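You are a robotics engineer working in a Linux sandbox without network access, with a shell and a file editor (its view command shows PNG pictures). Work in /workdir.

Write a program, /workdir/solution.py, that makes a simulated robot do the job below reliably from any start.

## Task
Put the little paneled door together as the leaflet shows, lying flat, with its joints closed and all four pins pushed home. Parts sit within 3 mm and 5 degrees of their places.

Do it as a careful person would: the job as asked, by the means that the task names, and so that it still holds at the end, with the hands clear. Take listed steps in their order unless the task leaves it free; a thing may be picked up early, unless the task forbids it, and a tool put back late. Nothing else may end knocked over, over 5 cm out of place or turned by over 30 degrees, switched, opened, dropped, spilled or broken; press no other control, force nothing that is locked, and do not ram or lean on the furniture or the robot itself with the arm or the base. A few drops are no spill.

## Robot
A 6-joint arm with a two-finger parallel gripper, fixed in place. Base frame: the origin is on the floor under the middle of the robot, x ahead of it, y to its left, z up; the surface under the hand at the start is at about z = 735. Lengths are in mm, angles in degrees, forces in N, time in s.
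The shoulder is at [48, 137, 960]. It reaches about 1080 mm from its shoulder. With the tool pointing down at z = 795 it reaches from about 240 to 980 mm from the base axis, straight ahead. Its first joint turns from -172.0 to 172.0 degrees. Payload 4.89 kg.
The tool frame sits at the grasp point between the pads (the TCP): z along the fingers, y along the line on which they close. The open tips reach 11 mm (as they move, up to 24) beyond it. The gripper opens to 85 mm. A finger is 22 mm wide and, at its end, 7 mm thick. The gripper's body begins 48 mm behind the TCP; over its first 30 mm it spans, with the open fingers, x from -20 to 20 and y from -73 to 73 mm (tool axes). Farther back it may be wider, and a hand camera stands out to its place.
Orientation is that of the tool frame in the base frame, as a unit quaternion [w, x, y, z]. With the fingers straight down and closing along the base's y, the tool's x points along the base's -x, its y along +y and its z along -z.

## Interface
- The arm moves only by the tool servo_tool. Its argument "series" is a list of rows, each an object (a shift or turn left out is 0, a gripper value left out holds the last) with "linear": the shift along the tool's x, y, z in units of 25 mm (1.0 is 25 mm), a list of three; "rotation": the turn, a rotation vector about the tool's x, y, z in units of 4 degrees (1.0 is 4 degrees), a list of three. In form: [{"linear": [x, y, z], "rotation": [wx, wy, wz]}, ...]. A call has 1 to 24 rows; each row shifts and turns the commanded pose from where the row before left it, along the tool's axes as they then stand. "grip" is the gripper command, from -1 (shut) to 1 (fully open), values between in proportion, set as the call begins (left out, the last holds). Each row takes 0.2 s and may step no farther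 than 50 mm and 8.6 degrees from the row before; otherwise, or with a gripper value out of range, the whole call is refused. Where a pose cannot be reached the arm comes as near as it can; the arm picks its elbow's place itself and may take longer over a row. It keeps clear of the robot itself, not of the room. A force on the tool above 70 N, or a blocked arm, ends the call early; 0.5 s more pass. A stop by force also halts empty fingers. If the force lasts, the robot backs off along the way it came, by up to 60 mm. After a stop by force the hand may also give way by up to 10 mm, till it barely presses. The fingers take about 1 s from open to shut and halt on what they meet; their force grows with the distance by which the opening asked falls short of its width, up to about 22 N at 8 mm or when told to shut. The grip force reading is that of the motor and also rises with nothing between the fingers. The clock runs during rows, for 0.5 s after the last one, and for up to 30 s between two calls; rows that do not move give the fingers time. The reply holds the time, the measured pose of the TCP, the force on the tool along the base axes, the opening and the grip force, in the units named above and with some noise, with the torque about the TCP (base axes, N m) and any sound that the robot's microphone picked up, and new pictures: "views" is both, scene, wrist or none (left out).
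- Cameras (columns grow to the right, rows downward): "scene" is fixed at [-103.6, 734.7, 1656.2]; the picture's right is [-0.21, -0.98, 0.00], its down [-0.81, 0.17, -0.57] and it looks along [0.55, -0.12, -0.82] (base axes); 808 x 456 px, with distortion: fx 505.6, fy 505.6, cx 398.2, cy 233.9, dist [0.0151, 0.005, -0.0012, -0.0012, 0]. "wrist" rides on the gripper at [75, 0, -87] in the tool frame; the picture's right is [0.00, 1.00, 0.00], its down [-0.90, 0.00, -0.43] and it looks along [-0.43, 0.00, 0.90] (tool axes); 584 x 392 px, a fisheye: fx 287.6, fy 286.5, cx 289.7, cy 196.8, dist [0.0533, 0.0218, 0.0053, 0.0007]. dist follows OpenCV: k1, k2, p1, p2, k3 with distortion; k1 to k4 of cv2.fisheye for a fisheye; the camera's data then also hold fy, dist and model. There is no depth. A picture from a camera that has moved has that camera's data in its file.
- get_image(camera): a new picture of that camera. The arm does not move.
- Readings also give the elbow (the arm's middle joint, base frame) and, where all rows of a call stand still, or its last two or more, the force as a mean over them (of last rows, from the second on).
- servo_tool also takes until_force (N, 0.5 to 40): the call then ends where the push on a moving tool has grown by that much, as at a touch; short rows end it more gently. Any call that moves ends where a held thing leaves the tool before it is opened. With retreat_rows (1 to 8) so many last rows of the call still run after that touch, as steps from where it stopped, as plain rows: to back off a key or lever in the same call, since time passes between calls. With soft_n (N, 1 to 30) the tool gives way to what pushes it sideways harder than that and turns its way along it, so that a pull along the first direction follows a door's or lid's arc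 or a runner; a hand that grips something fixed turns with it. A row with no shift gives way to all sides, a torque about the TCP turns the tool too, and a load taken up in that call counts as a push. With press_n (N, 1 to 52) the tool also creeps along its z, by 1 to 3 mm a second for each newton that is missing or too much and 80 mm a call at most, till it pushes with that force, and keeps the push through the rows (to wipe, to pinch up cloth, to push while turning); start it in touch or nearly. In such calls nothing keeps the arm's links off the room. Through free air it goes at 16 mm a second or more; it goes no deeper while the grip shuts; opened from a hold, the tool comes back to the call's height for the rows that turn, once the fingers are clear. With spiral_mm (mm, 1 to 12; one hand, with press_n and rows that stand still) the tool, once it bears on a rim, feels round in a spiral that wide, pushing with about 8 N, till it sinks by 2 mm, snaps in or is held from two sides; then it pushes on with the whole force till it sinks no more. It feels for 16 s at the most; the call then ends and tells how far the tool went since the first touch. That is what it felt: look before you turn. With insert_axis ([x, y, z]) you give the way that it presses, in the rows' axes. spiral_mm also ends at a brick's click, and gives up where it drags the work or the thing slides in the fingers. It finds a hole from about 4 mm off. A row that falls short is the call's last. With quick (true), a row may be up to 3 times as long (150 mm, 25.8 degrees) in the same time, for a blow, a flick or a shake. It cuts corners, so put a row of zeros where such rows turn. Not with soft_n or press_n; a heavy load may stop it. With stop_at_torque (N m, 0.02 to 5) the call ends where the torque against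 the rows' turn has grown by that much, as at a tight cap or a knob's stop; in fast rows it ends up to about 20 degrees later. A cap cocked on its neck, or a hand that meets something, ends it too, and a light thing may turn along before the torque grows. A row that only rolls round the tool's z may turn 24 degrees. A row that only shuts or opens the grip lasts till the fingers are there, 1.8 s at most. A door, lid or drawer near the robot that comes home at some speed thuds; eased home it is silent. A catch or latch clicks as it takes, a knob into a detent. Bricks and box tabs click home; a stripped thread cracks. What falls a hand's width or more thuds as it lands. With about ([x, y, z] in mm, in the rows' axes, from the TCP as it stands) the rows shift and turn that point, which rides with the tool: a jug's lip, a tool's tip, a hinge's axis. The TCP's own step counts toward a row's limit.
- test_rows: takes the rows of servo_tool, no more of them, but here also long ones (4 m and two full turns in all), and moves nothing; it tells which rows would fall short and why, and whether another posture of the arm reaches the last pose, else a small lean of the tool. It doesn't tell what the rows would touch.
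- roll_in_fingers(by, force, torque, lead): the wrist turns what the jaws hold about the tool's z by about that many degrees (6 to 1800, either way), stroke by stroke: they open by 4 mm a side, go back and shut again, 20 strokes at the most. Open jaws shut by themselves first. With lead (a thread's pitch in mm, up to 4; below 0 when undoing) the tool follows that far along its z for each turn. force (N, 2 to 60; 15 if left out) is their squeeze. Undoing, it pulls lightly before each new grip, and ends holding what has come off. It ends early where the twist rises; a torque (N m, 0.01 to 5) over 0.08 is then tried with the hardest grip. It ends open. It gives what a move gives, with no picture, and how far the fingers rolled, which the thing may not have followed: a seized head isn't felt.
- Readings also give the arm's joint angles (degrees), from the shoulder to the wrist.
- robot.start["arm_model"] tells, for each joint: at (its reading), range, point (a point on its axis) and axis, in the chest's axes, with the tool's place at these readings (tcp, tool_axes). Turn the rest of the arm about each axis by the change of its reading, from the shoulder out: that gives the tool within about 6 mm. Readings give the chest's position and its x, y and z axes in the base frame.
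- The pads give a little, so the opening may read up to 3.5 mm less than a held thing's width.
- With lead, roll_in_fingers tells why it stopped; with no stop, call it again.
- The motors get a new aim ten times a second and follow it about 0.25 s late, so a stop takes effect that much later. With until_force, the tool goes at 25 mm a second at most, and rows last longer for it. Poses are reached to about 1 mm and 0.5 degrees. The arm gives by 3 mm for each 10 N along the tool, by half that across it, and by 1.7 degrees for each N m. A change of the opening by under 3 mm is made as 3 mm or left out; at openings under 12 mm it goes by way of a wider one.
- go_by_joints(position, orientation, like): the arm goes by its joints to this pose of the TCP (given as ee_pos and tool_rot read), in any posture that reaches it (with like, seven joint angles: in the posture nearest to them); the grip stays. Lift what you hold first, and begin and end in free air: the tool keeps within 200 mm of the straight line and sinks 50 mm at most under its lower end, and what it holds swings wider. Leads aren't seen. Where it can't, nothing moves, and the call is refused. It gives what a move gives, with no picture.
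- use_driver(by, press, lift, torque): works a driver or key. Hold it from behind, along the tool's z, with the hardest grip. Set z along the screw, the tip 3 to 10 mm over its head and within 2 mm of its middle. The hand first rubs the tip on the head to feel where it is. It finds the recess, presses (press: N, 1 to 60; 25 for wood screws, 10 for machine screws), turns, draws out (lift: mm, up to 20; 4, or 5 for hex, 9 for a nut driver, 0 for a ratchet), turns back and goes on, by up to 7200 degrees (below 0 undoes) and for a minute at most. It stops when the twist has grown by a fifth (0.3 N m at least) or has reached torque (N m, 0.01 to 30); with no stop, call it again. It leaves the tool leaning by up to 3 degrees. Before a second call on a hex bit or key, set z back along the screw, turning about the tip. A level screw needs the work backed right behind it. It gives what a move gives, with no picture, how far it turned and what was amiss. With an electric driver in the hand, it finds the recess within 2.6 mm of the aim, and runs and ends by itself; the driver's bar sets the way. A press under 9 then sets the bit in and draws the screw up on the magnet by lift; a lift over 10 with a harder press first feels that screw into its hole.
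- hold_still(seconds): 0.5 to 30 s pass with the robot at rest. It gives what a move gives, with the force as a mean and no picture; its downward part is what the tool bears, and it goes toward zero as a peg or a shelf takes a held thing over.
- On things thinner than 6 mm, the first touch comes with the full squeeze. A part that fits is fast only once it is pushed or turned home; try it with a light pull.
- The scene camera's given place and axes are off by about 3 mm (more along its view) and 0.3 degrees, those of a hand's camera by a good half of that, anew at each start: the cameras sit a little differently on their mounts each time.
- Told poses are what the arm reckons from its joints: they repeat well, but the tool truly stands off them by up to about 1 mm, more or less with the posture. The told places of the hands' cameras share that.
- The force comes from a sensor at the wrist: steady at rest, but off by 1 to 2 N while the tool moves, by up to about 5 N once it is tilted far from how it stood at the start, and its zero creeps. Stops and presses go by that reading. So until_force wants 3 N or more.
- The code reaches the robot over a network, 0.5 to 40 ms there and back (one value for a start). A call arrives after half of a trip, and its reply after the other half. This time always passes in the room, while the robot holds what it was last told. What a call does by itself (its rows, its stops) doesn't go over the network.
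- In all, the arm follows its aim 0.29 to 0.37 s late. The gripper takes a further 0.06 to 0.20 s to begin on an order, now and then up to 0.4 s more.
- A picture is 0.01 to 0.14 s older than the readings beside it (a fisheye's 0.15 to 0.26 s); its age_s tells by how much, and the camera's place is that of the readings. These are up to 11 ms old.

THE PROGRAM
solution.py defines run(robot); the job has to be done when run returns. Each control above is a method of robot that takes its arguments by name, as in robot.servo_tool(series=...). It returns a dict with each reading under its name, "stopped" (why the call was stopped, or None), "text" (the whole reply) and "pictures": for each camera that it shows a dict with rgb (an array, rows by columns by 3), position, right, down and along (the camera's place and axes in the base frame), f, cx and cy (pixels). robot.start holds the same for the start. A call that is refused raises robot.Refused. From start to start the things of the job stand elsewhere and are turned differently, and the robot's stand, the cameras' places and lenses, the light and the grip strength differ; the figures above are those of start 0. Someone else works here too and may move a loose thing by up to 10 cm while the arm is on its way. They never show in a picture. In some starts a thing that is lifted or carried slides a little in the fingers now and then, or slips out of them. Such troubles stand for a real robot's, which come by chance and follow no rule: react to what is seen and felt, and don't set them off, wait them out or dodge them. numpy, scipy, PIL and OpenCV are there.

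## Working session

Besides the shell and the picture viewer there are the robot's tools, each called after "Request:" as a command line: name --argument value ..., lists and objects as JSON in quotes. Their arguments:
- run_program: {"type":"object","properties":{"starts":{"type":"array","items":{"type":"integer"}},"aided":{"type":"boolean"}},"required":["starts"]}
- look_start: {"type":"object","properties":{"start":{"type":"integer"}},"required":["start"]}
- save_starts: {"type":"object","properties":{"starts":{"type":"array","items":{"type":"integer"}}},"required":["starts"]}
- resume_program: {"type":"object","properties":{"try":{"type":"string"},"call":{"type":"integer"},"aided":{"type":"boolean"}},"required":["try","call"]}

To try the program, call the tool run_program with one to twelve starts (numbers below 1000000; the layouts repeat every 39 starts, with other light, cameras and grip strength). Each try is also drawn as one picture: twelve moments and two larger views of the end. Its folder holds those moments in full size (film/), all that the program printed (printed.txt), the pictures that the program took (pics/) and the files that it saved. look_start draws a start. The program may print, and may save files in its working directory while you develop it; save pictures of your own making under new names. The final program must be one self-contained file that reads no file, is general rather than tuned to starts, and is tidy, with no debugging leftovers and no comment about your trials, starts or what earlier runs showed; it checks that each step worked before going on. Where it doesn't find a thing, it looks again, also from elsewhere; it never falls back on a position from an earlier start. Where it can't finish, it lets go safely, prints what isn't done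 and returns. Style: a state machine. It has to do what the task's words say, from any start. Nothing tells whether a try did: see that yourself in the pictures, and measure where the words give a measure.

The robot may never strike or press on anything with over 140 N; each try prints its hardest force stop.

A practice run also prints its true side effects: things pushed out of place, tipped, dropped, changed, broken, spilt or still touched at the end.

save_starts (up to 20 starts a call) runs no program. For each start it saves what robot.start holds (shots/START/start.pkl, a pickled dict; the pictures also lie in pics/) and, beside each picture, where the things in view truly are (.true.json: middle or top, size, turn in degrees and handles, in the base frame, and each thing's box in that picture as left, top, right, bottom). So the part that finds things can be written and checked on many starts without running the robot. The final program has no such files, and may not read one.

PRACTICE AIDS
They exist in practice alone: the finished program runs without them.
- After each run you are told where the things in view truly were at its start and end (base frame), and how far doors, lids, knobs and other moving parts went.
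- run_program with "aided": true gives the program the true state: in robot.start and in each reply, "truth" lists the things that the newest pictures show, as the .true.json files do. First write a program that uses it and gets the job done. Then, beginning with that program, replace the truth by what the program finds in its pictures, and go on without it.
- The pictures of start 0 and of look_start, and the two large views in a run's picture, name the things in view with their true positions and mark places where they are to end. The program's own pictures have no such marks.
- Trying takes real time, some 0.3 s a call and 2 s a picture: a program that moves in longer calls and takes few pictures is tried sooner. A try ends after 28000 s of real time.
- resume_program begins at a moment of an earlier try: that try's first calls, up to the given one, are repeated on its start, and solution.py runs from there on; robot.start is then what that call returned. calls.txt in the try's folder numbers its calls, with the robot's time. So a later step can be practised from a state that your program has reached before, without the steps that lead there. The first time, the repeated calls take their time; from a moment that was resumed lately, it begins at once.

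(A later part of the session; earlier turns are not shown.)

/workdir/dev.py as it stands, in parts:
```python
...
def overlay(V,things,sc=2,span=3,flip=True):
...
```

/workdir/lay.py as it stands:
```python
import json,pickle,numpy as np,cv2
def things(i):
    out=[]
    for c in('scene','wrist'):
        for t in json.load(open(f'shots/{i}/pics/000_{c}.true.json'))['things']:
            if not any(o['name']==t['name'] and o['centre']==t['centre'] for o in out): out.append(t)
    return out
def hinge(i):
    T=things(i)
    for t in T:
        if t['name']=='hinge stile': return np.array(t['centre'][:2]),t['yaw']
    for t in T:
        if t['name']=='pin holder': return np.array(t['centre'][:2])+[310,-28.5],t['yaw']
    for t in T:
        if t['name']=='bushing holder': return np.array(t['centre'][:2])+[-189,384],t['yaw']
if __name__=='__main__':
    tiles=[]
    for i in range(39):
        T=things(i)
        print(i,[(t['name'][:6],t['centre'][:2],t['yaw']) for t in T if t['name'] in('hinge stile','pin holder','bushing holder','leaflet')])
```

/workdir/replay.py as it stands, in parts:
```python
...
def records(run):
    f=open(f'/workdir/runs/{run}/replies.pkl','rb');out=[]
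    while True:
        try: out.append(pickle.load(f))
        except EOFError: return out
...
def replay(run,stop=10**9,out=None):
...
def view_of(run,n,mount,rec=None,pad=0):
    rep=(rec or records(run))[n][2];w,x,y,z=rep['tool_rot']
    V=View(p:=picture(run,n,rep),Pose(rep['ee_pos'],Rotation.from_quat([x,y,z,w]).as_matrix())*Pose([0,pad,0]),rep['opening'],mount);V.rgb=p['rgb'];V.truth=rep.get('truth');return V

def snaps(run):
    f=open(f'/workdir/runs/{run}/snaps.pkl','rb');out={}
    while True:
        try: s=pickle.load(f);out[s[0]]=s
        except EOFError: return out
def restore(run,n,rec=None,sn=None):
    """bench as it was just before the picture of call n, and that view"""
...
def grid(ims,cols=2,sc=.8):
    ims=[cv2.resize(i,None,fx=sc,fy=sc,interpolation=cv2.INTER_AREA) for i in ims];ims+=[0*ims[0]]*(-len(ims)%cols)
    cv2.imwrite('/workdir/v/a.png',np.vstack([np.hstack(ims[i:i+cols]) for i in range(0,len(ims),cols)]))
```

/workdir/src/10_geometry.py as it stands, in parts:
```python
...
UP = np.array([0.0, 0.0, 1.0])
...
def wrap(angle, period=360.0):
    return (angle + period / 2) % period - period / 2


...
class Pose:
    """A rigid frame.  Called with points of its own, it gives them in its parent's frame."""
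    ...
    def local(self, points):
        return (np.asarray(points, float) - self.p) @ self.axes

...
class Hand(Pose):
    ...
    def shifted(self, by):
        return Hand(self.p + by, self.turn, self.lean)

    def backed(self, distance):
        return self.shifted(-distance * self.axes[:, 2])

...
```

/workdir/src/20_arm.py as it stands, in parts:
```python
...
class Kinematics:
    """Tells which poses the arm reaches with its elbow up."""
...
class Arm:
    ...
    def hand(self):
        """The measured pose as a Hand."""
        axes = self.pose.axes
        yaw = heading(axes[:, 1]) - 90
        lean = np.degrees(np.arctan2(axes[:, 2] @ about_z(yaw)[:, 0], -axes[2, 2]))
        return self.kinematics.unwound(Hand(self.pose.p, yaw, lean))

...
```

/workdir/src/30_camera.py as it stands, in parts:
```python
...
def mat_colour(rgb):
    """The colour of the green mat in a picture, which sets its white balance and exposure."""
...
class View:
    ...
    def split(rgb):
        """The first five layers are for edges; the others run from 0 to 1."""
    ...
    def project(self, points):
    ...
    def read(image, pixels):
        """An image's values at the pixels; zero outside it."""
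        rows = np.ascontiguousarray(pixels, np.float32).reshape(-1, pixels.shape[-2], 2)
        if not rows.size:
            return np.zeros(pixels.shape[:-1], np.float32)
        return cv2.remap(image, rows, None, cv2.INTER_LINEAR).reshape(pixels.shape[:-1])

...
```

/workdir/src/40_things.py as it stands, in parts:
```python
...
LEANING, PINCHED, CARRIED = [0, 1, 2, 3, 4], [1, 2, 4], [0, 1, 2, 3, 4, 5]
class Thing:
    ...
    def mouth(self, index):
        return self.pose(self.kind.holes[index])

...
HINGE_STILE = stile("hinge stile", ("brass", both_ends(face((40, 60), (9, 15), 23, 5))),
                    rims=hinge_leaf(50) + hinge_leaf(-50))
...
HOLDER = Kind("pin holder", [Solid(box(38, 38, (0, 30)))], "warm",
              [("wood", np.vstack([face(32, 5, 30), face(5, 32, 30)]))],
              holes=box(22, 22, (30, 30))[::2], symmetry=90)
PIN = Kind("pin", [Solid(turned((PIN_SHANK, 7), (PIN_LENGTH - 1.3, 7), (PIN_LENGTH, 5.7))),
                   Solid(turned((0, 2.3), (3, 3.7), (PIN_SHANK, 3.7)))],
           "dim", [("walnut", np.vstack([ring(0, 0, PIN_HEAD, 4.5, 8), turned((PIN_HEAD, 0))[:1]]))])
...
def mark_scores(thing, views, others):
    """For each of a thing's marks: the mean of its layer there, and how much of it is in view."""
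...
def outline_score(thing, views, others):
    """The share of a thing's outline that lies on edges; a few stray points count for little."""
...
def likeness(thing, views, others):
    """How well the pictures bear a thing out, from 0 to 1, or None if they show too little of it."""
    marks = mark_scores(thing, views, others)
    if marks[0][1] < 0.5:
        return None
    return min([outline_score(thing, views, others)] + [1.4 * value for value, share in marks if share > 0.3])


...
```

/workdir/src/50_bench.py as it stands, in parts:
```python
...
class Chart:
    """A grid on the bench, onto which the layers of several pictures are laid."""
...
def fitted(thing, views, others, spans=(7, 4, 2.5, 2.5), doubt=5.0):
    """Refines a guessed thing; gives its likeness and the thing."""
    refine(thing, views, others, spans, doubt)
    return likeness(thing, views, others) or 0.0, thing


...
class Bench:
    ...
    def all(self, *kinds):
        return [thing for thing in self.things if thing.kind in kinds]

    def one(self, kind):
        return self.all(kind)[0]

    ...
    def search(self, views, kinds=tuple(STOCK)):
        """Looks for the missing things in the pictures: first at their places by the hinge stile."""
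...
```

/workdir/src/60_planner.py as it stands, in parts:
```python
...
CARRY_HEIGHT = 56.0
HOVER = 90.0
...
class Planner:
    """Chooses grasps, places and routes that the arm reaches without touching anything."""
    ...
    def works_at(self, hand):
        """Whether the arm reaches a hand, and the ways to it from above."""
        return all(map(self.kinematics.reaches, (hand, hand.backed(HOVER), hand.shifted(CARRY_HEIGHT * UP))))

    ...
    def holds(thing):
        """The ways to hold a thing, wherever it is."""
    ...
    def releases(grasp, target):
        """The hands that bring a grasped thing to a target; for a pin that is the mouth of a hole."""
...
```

View /workdir/v/a.png

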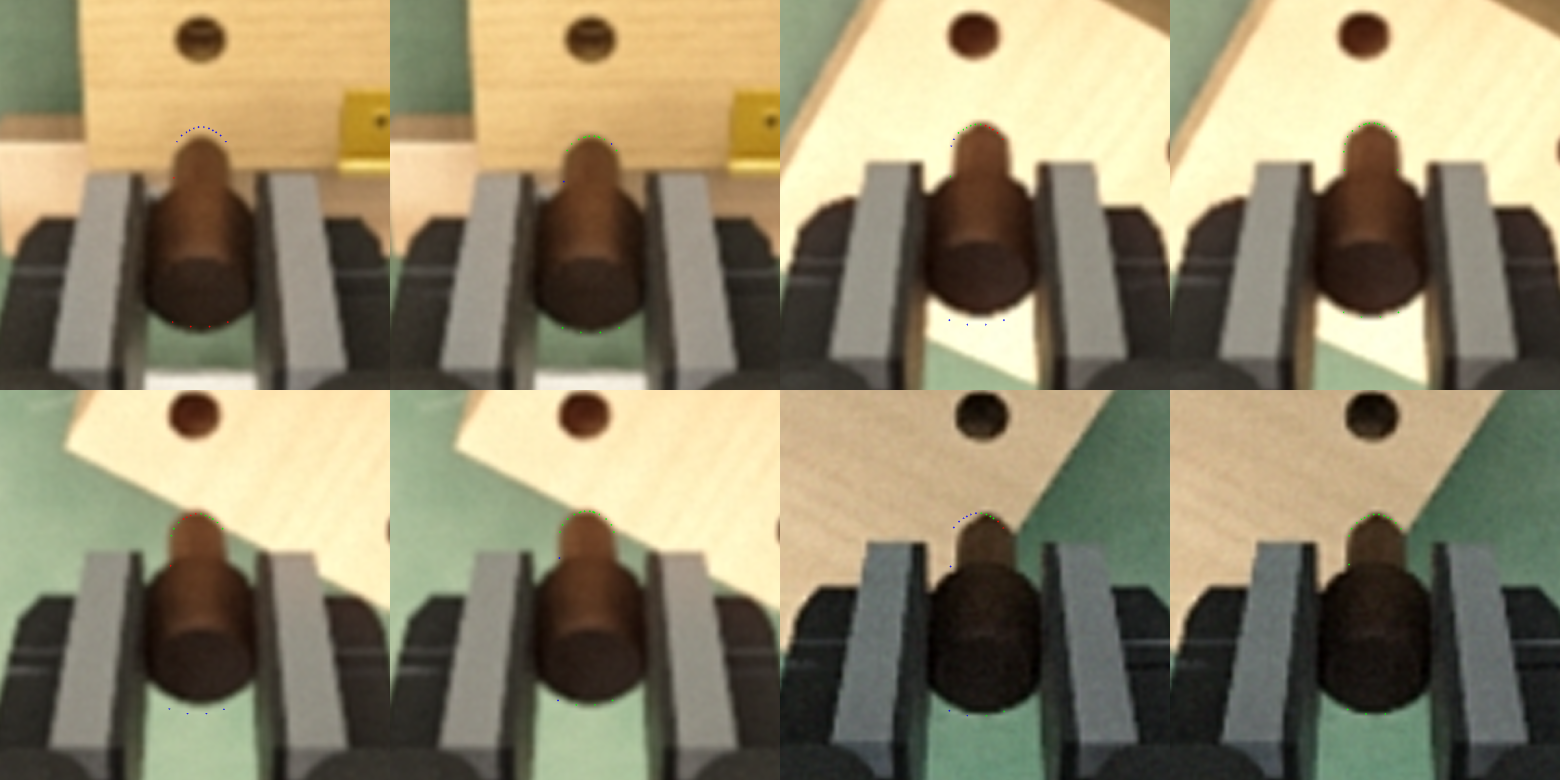

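```bash
cd /workdir; export OMP_NUM_THREADS=1 OPENBLAS_NUM_THREADS=1; cat > b3.py <<'E'
exec(open('replay.py').read())
run=sys.argv[1];ns=[int(a) for a in sys.argv[2].split(',')]
rec=records(run);sn=snaps(run);B,_=restore(run,ns[0],rec,sn);Vs=[view_of(run,n,B.mount,rec,sn[n][2]) for n in ns]
pin=[p for p in B.all(PIN) if p.freedom is LEANING][0];head=pin.middle
print(B.home.local(pin.pose.p),pin.pose.axes[:,2]@B.home.axes)
ims=[]
def crop(V,t):
    c=V.project(head[None])[0];x0,y0=max(0,int(c[0]-50)),max(0,int(c[1]-50))
    im=overlay(V,[t],sc=5,span=3,flip=False)[y0*5:y0*5+500,x0*5:x0*5+500];return cv2.resize(im,(500,500))
ims+=[crop(V,pin) for V in Vs]
B.things.remove(pin)
print('as was',likeness(pin,Vs,B.things),outline_score(pin,Vs,B.things),mark_scores(pin,Vs,B.things))
print('refit',fitted(pin,Vs,B.things)[0],B.home.local(pin.pose.p),pin.pose.axes[:,2]@B.home.axes)
ims+=[crop(V,pin) for V in Vs]
f=B.fit_pin
def g(h,v):
    r=f(h,v);print(B.home.local(h),r[0],r[1] and (B.home.local(r[1].pose.p),r[1].pose.tilt));return r
B.fit_pin=g
B.chart=Chart(B.home,(-450,450),(-390,230),2.0);B.search(Vs,[PIN])
grid(ims,3,.8)
E
python3 b3.py 015_start6 195,197,199 || python3 - <<'E'
exec(open('/workdir/replay.py').read())
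print([n for n in snaps('015_start6') if 178<n<205])
E
```

```text
[181, 183, 185, 187, 189, 191, 193, 195, 197, 200, 202, 204]Traceback (most recent call last):
  File "/workdir/b3.py", line 3, in <module>
    rec=records(run);sn=snaps(run);B,_=restore(run,ns[0],rec,sn);Vs=[view_of(run,n,B.mount,rec,sn[n][2]) for n in ns]
                                                                                               ~~^^^
KeyError: 199
```

```bash
cd /workdir; export OMP_NUM_THREADS=1 OPENBLAS_NUM_THREADS=1; python3 b3.py 015_start6 195,197,200
```

```text
[-147.34 -280.27    1.94] [-0.29  0.93  0.23]
as was 0.9864864864864865 0.9864864864864865 [(np.float64(1.0), np.float64(3.0))]
refit 0.9865771812080537 [-147.2  -280.44    2.87] [-0.3   0.94  0.19]
[  38. -298.   27.] 0.5956756756756757 (array([ 101.35, -355.07,    2.56]), np.float64(86.72606422005745))
[  48. -290.   27.] 0.527843137254902 (array([  63.69, -317.32,    6.37]), np.float64(46.86586444366242))
[  60. -292.   27.] 0.4483018867924528 (array([  72.96, -318.95,    5.86]), np.float64(48.474462149665904))
[  72. -290.   27.] 0.44941176470588234 (array([  82.06, -315.67,    7.41]), np.float64(49.1690936254765))
[  68. -302.   27.] 0.4101960784313725 (array([  75.17, -327.42,    0.86]), np.float64(42.25378632900421))
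[  84. -292.   27.] 0.42 (array([  94.5 , -317.46,    6.89]), np.float64(48.55263956721454))
[  80. -304.   27.] 0.37098039215686274 (array([  77.23, -327.62,    0.68]), np.float64(39.454369564317346))
[  94. -284.   27.] 0.4 (array([  96.87, -279.93,    1.36]), np.float64(0.0))
[  96. -296.   27.] 0.4298039215686274 (array([ 104.03, -323.38,    3.33]), np.float64(48.439694759455435))
[  84. -316.   27.] 0.4489795918367347 (array([  84.31, -317.94,    4.86]), np.float64(0.0))
[-364. -194.   27.] 0.5409836065573771 (array([-361.28, -188.27,    4.02]), np.float64(0.0))
[ 106. -286.   27.] 0.4838709677419355 (array([ 108.29, -286.48,    1.51]), np.float64(0.0))
[  94. -308.   27.] 0.27294117647058824 (array([  91.82, -331.52,   -1.86]), np.float64(43.23680486300648))
[-376. -192.   27.] 0.5 (array([-377.94, -190.88,    1.91]), np.float64(0.0))
[ 108. -298.   27.] 0.3771428571428571 (array([ 135.75, -300.31,    2.17]), np.float64(40.87234963092992))
[  96. -320.   27.] 0.39215686274509803 (array([  97.76, -321.76,    2.14]), np.float64(0.0))
[ 106. -310.   27.] 0.36 (array([ 145.77, -375.05,    4.62]), np.float64(77.34665068265019))
[ 120. -292.   27.] 0.4957575757575758 (array([ 145.03, -310.1 ,   -0.7 ]), np.float64(41.50497045904032))
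[-378. -180.   27.] 0.7948717948717948 (array([-376.01, -178.39,   -0.55]), np.float64(0.0))
[ 118. -306.   27.] 0.34857142857142853 (array([ 118.79, -328.54,    0.34]), np.float64(46.37227506933012))
[ 108. -324.   27.] 0.45098039215686275 (array([ 107.95, -324.22,    1.18]), np.float64(0.0))
[-390. -182.   27.] 0.6227027027027028 (array([-429.88, -156.53,    3.44]), np.float64(84.22513453800563))
[ 132. -294.   27.] 0.5145945945945947 (array([ 151.05, -315.55,   -1.62]), np.float64(37.016714781325206))
[-388. -170.   27.] 0.494468085106383 (array([-418.78, -162.48,    6.16]), np.float64(47.44697038731517))
```

View /workdir/v/a.png

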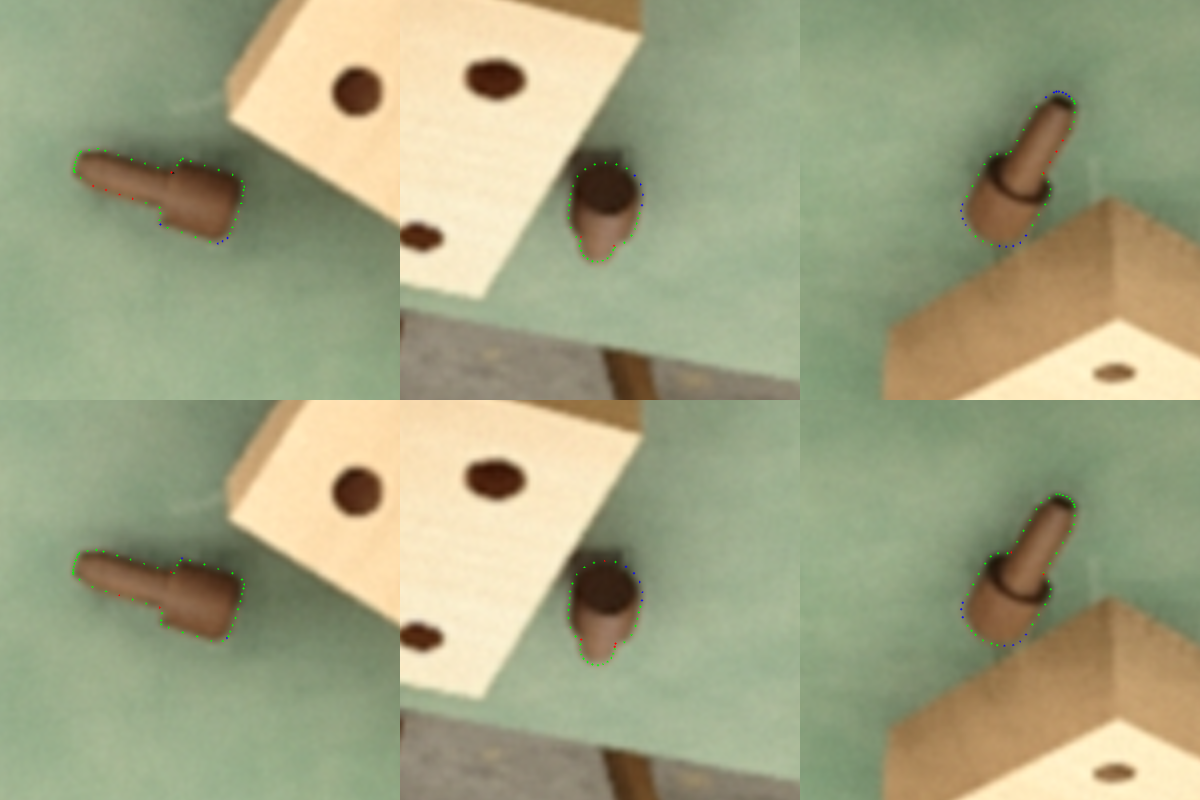

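```bash
cd /workdir; export OMP_NUM_THREADS=1 OPENBLAS_NUM_THREADS=1; grep -v "move\|grip" runs/015_start22/trace.txt | sed -n 1,50p | cut -c1-150; python3 - <<'E'
exec(open('/workdir/replay.py').read())
run='015_start22';sn=snaps(run);print(list(sn)[:30])
ns=[n for n in sn if 16<n<26][-3:]+[54]
ims=[]
for n in ns:
    B,V=restore(run,n);ims.append(overlay(V,B.things+[B.leaflet]))
grid(ims,2,.7)
E
```

```text
 17   30s EXAMINE pin(-87.6,60.2,z0.6,t39) L0.92 err[1.1,9.4,z4.6]
 26   68s   look end rail(-258.2,-99.9,142.5d) L1.00 err[-0.4,-1.4,-0.2d]
 28   73s   look end rail(210.8,0.2,-134.8d) L0.99 err[-0.3,-0.8,-0.5d]
 28   73s SURVEY mount [ 0.11 -1.29 -5.47 -0.16  0.12  0.15] pads 0.79
 28   73s       hinge stile(-0.0,0.0,0.1d) L- err[-0.5,-0.7,-0.6d] SET 
 28   73s       batten(0.0,32.7,0.0d) L1.00 
 28   73s       knob stile(-32.1,-132.7,34.1d) L- err[-0.3,-0.8,0.4d] 
 28   73s       pin holder(-214.7,-225.7,0.0d) L- 
 28   73s       end rail(-258.2,-99.9,142.5d) L- err[-0.4,-1.4,-0.2d] g1.9
 28   73s       end rail(210.8,0.2,-134.8d) L0.99 err[-0.3,-0.8,-0.5d] g1.2
 28   73s       middle rail(155.0,-226.5,116.3d) L- err[-0.7,-1.1,-0.4d] 
 28   73s       panel(-32.5,-271.9,-0.8d) L- err[-0.6,-1.1,-0.5d] 
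 28   73s       panel(286.2,-218.9,52.2d) L- err[-0.3,-0.9,-0.4d] 
 28   73s       pin(-150.9,45.1,z0.0,t0) L- err[-0.8,-0.6,z0.0] 
 28   73s       pin(-146.4,-46.4,z0.0,t0) L- err[-0.6,-0.8,z0.0] 
 28   73s       pin(59.1,-277.9,z0.0,t0) L- err[-0.8,-0.8,z0.0] 
 28   73s       pin(-87.8,60.6,z1.3,t40) L- err[0.9,9.8,z5.3] 
 28   73s CARRY knob stile(-32.1,-132.7,34.1d) L- err[-0.3,-0.8,0.4d] turn94 lean0 op42 cost0 -> (248,-80)
 30   77s   look knob stile(-32.3,-132.8,34.0d) L1.00 err[-0.5,-0.9,0.3d]
 36   88s   load L0.92>1.00 step [ 1.3  0.5 -1.2] [-0.1 -0.3 -0.3] true [(0.0, 0, array([ 2.3, -0.3]))]
 41   96s   look knob stile(248.1,-79.0,59.7d) L1.00 err[-0.8,-0.4,0.0d]
 41   96s CARRY middle rail(154.8,-226.0,116.3d) L1.00 err[-0.9,-0.6,-0.4d] turn116 lean0 op60 cost1 -> (0,-105)
 43  100s   look middle rail(155.1,-226.1,116.4d) L1.00 err[-0.6,-0.8,-0.3d]
 49  110s   load L0.97>0.99 step [ 0.4  0.3 -0.6] [-0.1 -0.3  0.2] true [(-1.0, 1, array([ 0.1, -0.8]))]
 54  118s   GONE pin holder(-214.6,-225.4,0.0d) L0.17 err[-0.8,-0.3,-0.6d]
 54  118s SETBACK <run_path>.Setback: the pin holder is not where it was @ ['fit_parts', 'bring', 'carry', 'look']
 68  144s EXAMINE pin(-87.6,60.6,z0.4,t40) L0.99 err[1.2,9.9,z4.4]
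 75  162s SURVEY mount [ 0.11 -1.29 -5.47 -0.16  0.12  0.15] pads 0.79
 75  162s       hinge stile(-0.1,-0.1,0.1d) L1.00 err[-0.5,-0.8,-0.5d] SET 
 75  162s       batten(0.0,32.7,0.0d) L1.00 
 75  162s       knob stile(248.3,-79.2,59.7d) L1.00 err[-0.6,-0.7,-0.0d] 
 75  162s       end rail(-257.8,-99.7,142.3d) L1.00 err[0.0,-1.2,-0.4d] g2.8
 75  162s       end rail(210.9,0.0,-134.8d) L1.00 err[-0.2,-1.1,-0.5d] g1.2
 75  162s       middle rail(0.6,-105.5,90.6d) L0.99 err[-0.8,-0.9,-0.1d] 
 75  162s       panel(-32.7,-272.0,-0.7d) L1.00 err[-0.8,-1.2,-0.4d] 
 75  162s       panel(286.3,-218.8,52.2d) L0.96 err[-0.2,-0.9,-0.5d] 
 75  162s       pin(-150.9,44.9,z0.0,t0) L1.00 err[-0.8,-0.8,z0.0] 
 75  162s       pin(-146.4,-46.5,z0.0,t0) L0.98 err[-0.6,-0.9,z0.0] 
 75  162s       pin(59.0,-278.1,z0.0,t0) L1.00 err[-0.9,-0.9,z0.0] 
 75  162s       pin holder(-214.4,-225.8,0.0d) L0.89 err[-0.5,-0.7,-0.6d] 
 75  162s       pin(-87.8,60.5,z1.4,t40) L0.91 err[0.9,9.8,z5.4] 
 75  162s SLIDE middle rail(0.6,-105.5,90.6d) L0.99 err[-0.8,-0.9,-0.1d] turn91 lean0 op60 cost0 -> (0,-65)
 77  170s   look middle rail(0.7,-105.3,90.4d) L1.00 err[-0.6,-0.7,-0.2d]
 86  184s   look middle rail(0.4,-63.9,90.1d) L1.00 err[-0.4,-0.5,0.4d] SET
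 86  184s CARRY end rail(210.5,-0.0,-134.8d) L1.00 err[-0.6,-1.1,-0.5d] turn-135 lean0 op60 cost3 -> (90,-104)
 88  190s   look end rail(210.8,-0.2,-134.8d) L1.00 err[-0.4,-1.2,-0.5d]
 94  202s   load L0.63>0.94 step [-1.7 -0.  -1. ] [-0.2  0.1 -0.1] true [(0.0, 0, array([-1.4, -0.9]))]
 99  211s   look end rail(89.6,-105.7,90.0d) L1.00 err[-0.8,-0.8,0.3d]
 99  211s SLIDE end rail(89.6,-105.7,90.0d) L1.00 err[-0.8,-0.8,0.3d] turn90 lean0 op60 cost0 -> (90,-64)
101  213s   look end rail(89.4,-105.7,90.0d) L1.00 err[-1.0,-0.8,0.3d]
[5, 7, 9, 11, 13, 15, 17, 19, 21, 24, 26, 28, 30, 36, 41, 43, 49, 54, 56, 58, 60, 62, 64, 66, 68, 70, 72, 75, 77, 86]
```

View /workdir/v/a.png

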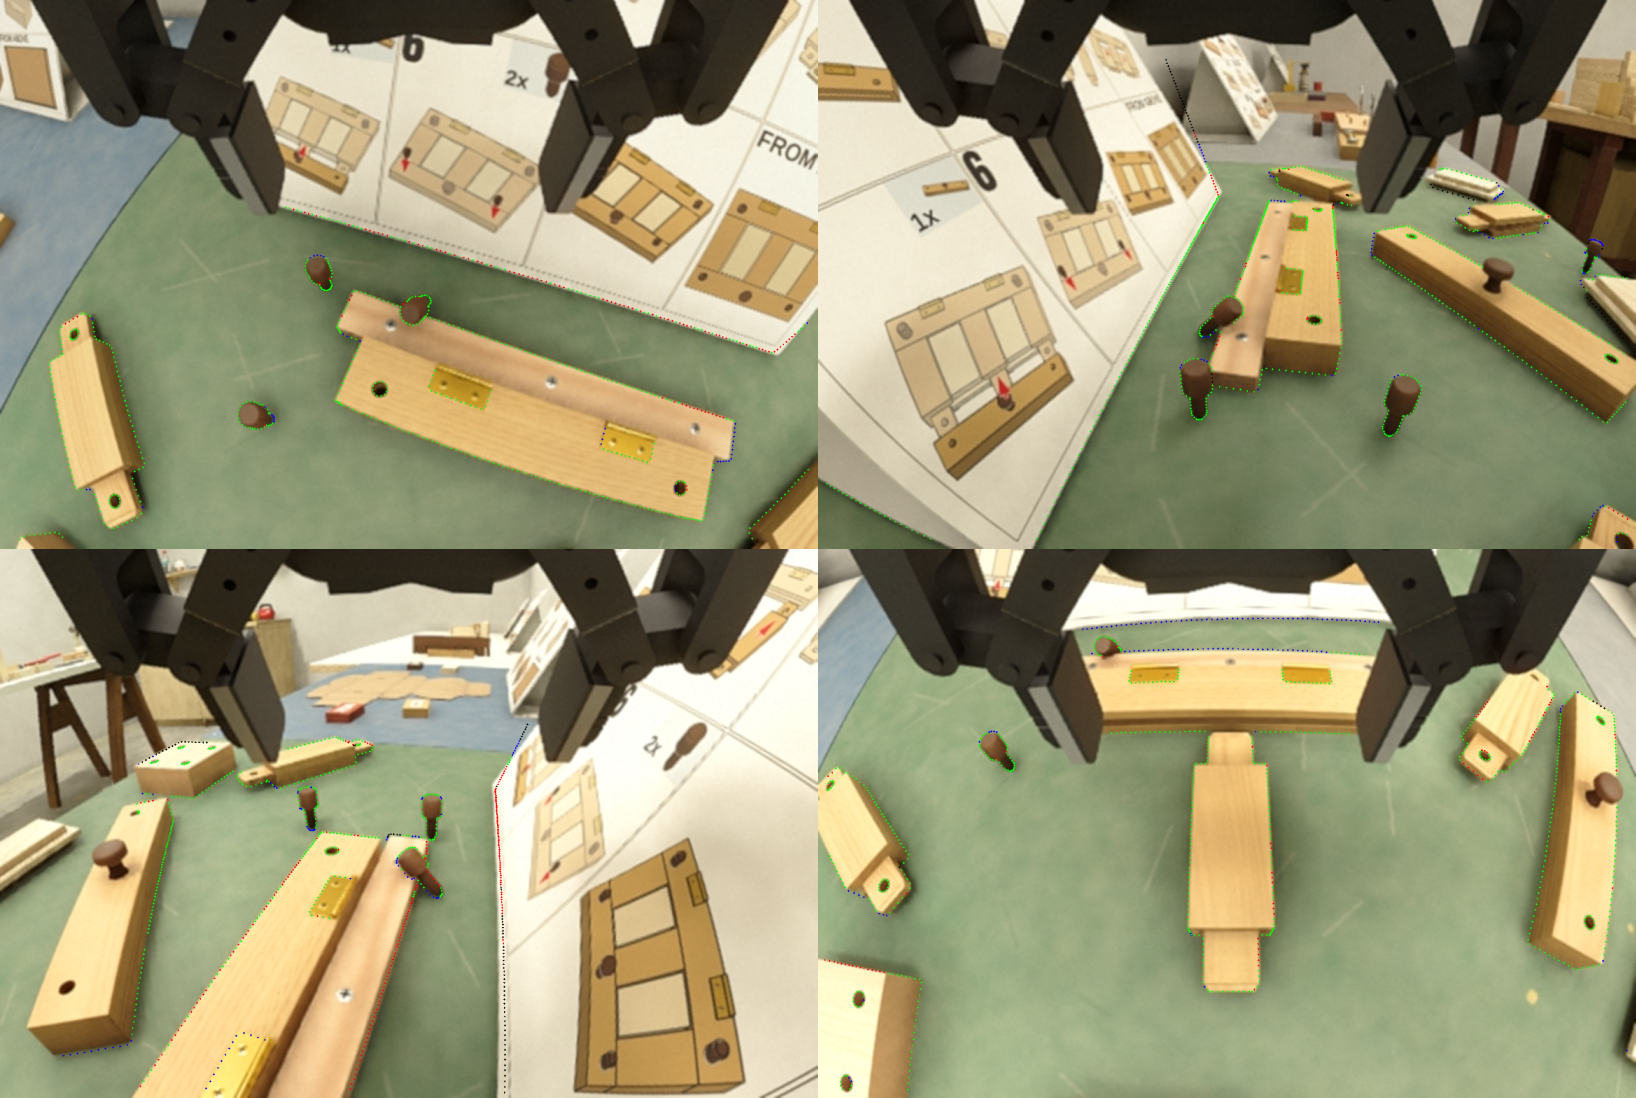

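```bash
cd /workdir; export OMP_NUM_THREADS=1 OPENBLAS_NUM_THREADS=1; cat > b4.py <<'E'
exec(open('/workdir/replay.py').read())
run='015_start22';sn=snaps(run);rec=records(run)
B,V=restore(run,54);h=B.one(HOLDER);px=V.project(h.pose(h.kind.marks[0][1]));ok=V.read(V.clear,px)>.9
print(np.median(V.rgb[px[ok,1].astype(int),px[ok,0].astype(int)],0),mat_colour(V.rgb.astype(np.float32)))
B,V=restore(run,max(sn));P=Planner(B,Kinematics(rec[0]))
pin=[p for p in B.all(PIN) if p.freedom is LEANING][0]
print(B.home.local(pin.pose.p),pin.pose.axes[:,2]@B.home.axes,B.home.local(B.leaflet.pose.p))
for g in P.holds(pin):
    if g.opening==24 and P.works_at(g.hand):
        gaps=P.gaps([g.hand.backed(b) for b in (0,14,35,HOVER)]+[g.hand.shifted(CARRY_HEIGHT*UP)],g.opening,g.width,[pin])
        print(round(wrap(g.hand.turn-B.home.yaw)),g.hand.lean,{(t.kind.name if t else t):round(float(v),1) for t,v in gaps.items() if v<5},len(P.releases(g,Pose(B.one(HINGE_STILE).mouth(1),B.home.axes))))
E
python3 b4.py
```

```text
[255.  253.5 209.5] [158.6  174.2  132.16]
[-87.14  60.46   0.62] [-0.08 -0.64  0.76] [-36.58  99.93   0.  ]
-97 -56 {'hinge stile': 3.9, 'batten': -2.0, 'end rail': -4.2} 12
-97 -48 {'hinge stile': 4.5, 'batten': -2.0} 12
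-97 -40 {'hinge stile': 4.9, 'batten': -2.0} 12
-97 -32 {'batten': -2.0} 12
-97 -24 {'hinge stile': 4.9, 'batten': -1.9} 12
-97 -16 {'batten': -1.9} 12
-97 -8 {'batten': -1.9} 12
-97 0 {'batten': -1.9, 'leaflet': -10.3} 12
-97 8 {'batten': -1.2, 'leaflet': -27.3} 12
-97 16 {'batten': -0.4, 'leaflet': -43.7} 12
83 -16 {'batten': -0.4, 'leaflet': -19.0} 12
83 -8 {'batten': -1.2, 'leaflet': -2.9} 12
83 0 {'batten': -1.9} 12
83 8 {'batten': -1.9} 12
83 16 {'batten': -1.9} 12
83 24 {'hinge stile': 4.9, 'batten': -1.9} 12
83 32 {'batten': -2.0} 12
83 40 {'hinge stile': 4.9, 'batten': -2.0} 12
83 48 {'hinge stile': 4.5, 'batten': -2.0, 'end rail': -6.5} 12
83 56 {None: -10.2, 'hinge stile': 3.9, 'batten': -2.0, 'end rail': -25.2} 12
83 64 {None: -29.0, 'hinge stile': 1.9, 'batten': 0.3, 'end rail': -30.0, 'middle rail': -3.0, 'panel': -29.1} 12
```

```bash
cd /workdir; cat sim.py | head -70; cat smoke.py
```

```text
"""planner dry run on true layouts"""
exec(open('dev.py').read())
import lay,types
H=json.load(open('hinge.json'))
def make(i):
    st=pickle.load(open(f'shots/{i}/start.pkl','rb'))
    robot=types.SimpleNamespace(start=st,Refused=KeyError)
    J=Job(robot);B=J.bench;T=lay.things(i)
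    B.things=true_things(T)
    door=flat(*H[str(i)],735,-51.4)
    if B.all(HINGE_STILE): door=B.one(HINGE_STILE).pose
    else: B.things.append(Thing(HINGE_STILE,door))
    if not B.all(HOLDER): B.things.append(Thing(HOLDER,door*flat(-217,-223)))
    B.things.append(Thing(BATTEN,door*BATTEN_PLACE));B.adopt(J.arm.kinematics.base)
    l=[t for t in T if t['name']=='leaflet' and abs(door.local(t['centre'])[0])<250]
    B.leaflet=Thing(LEAFLET,flat(*l[0]['centre'][:2],735,l[0]['yaw'])*flat(0,-96.5) if l else door*flat(20,85))
    if any(B.leaflet.distance(t.bulk).min()<0 for t in B.things): B.leaflet.pose=door*flat(70,105)
    for p in B.all(PIN):
        p.freedom=STANDING
        if p.tilt:
            a=door.axes@([-.97,.17,.16] if p.tilt>60 else [0,-.656,.755]);p.pose=pin_pose(np.r_[p.pose.p[:2],735+2.5+26.5*a[2]]+10*a*[1,1,0],unit(a));p.freedom=LEANING
    L=door.local(B.chart.points);mat=((L[...,0]>-310)&(L[...,0]<340)&(L[...,1]>-345)).astype(np.uint8)
    fo=(((L[...,0]>400)&(L[...,1]<-90)&(L[...,1]>-180))|(norm(L[...,:2]-[410,-255])<22)|((L[...,0]<-445)&(abs(L[...,1]+165)<20))).astype(np.uint8)
    B.room,B.clutter=(cv2.distanceTransform(f,cv2.DIST_L2,5)*2 for f in(mat,1-fo))
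    B.note_slots()
    W=J.worker;P=J.planner;log=[];J.log=log;J.here=J.camera_at(B.home,*SURVEY[-1])
    def via(goal,op=85,thing=None,load=None):
        r=P.route(J.here,goal,op,thing,load);st=[J.here]+[P.kinematics.unwound(s) for s in r]
        hs=[h for a,b in zip(st,st[1:]) for h in line(a,b,25)]
        g=min(P.gaps(hs,op,None,[thing],load).values())
        if g<2 or not all(map(P.kinematics.reaches,hs)): log.append(f'!route{g:.0f}')
        J.here=st[-1]
    def tag(g): return g.thing.kind.name.split()[0][:3]+(f'/{g.hand.lean}' if g.hand.lean else '')+(f'>{g.release.lean:.0f}' if abs(g.release.lean-g.hand.lean)>1 else '')+('*' if g.opening-g.width<15 else '')
    def hop(g):
        via(g.hand.backed(HOVER));J.here=P.kinematics.unwound(g.hand.shifted(56*UP))
        via(g.release.shifted(56*UP),g.width,g.thing,g.hand.local(g.thing.bulk));J.here=P.kinematics.unwound(g.release.backed(HOVER))
    def carry(g):
        hop(g);g.thing.pose=g.target;log.append(('' if any(s.lined_up(door,g.thing) for s in SLOTS) else 'P:')+tag(g))
    def slide(g,s):
        via(g.hand.backed(HOVER));g.thing.pose=g.target;B.note_slots()
        if g.hand.lean: log.append('s'+tag(g))
    def push(t,h,way,dist,op):
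        via(h.shifted(-8*way).backed(HOVER));t.pose=Pose(t.pose.p+way*dist,t.pose.axes);B.note_slots()
        if op==36: log.append(f'RAKE{dist}/{h.lean}')
    def plug(g,s):
        hop(g);g.thing.pose=flat(0,0,0);B.seat(g.thing,s);log.append(('P:' if s[0].kind is HOLDER else '')+tag(g))
    def press(p):
        h=P.pressing(p.socket[0].mouth(p.socket[1])+13*UP);p.slot=p.socket
    W.carry,W.slide,W.push,W.plug,W.press=carry,slide,push,plug,press
    return J
if __name__=='__main__':
  for i in [int(a) for a in sys.argv[1:]]:
    J=make(i);st=State.HINGE_STILE;t0=time.time();miss=[k.name for k in J.bench.missing()]
    try:
        for n in range(300):
            st=J.handlers[st]()
            if st is State.INSPECT or len(J.log)>30: break
    except (Setback,ValueError) as e: J.log.append(f'FAIL {st.name} {e}')
    print(i,miss or '','%.0fs'%(time.time()-t0),' '.join(J.log),flush=True)
import runpy,os,sys
G={};exec(open('/workdir/replay.py').read(),G)
os.makedirs('/tmp/smoke',exist_ok=True);os.chdir('/tmp/smoke')
R=G['Fake'](sys.argv[1] if len(sys.argv)>1 else '013_start11',int(sys.argv[2]) if len(sys.argv)>2 else 45)
try: runpy.run_path('/workdir/solution.py')['run'](R)
except G['End']: print('smoke ok up to call',R.n)
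```

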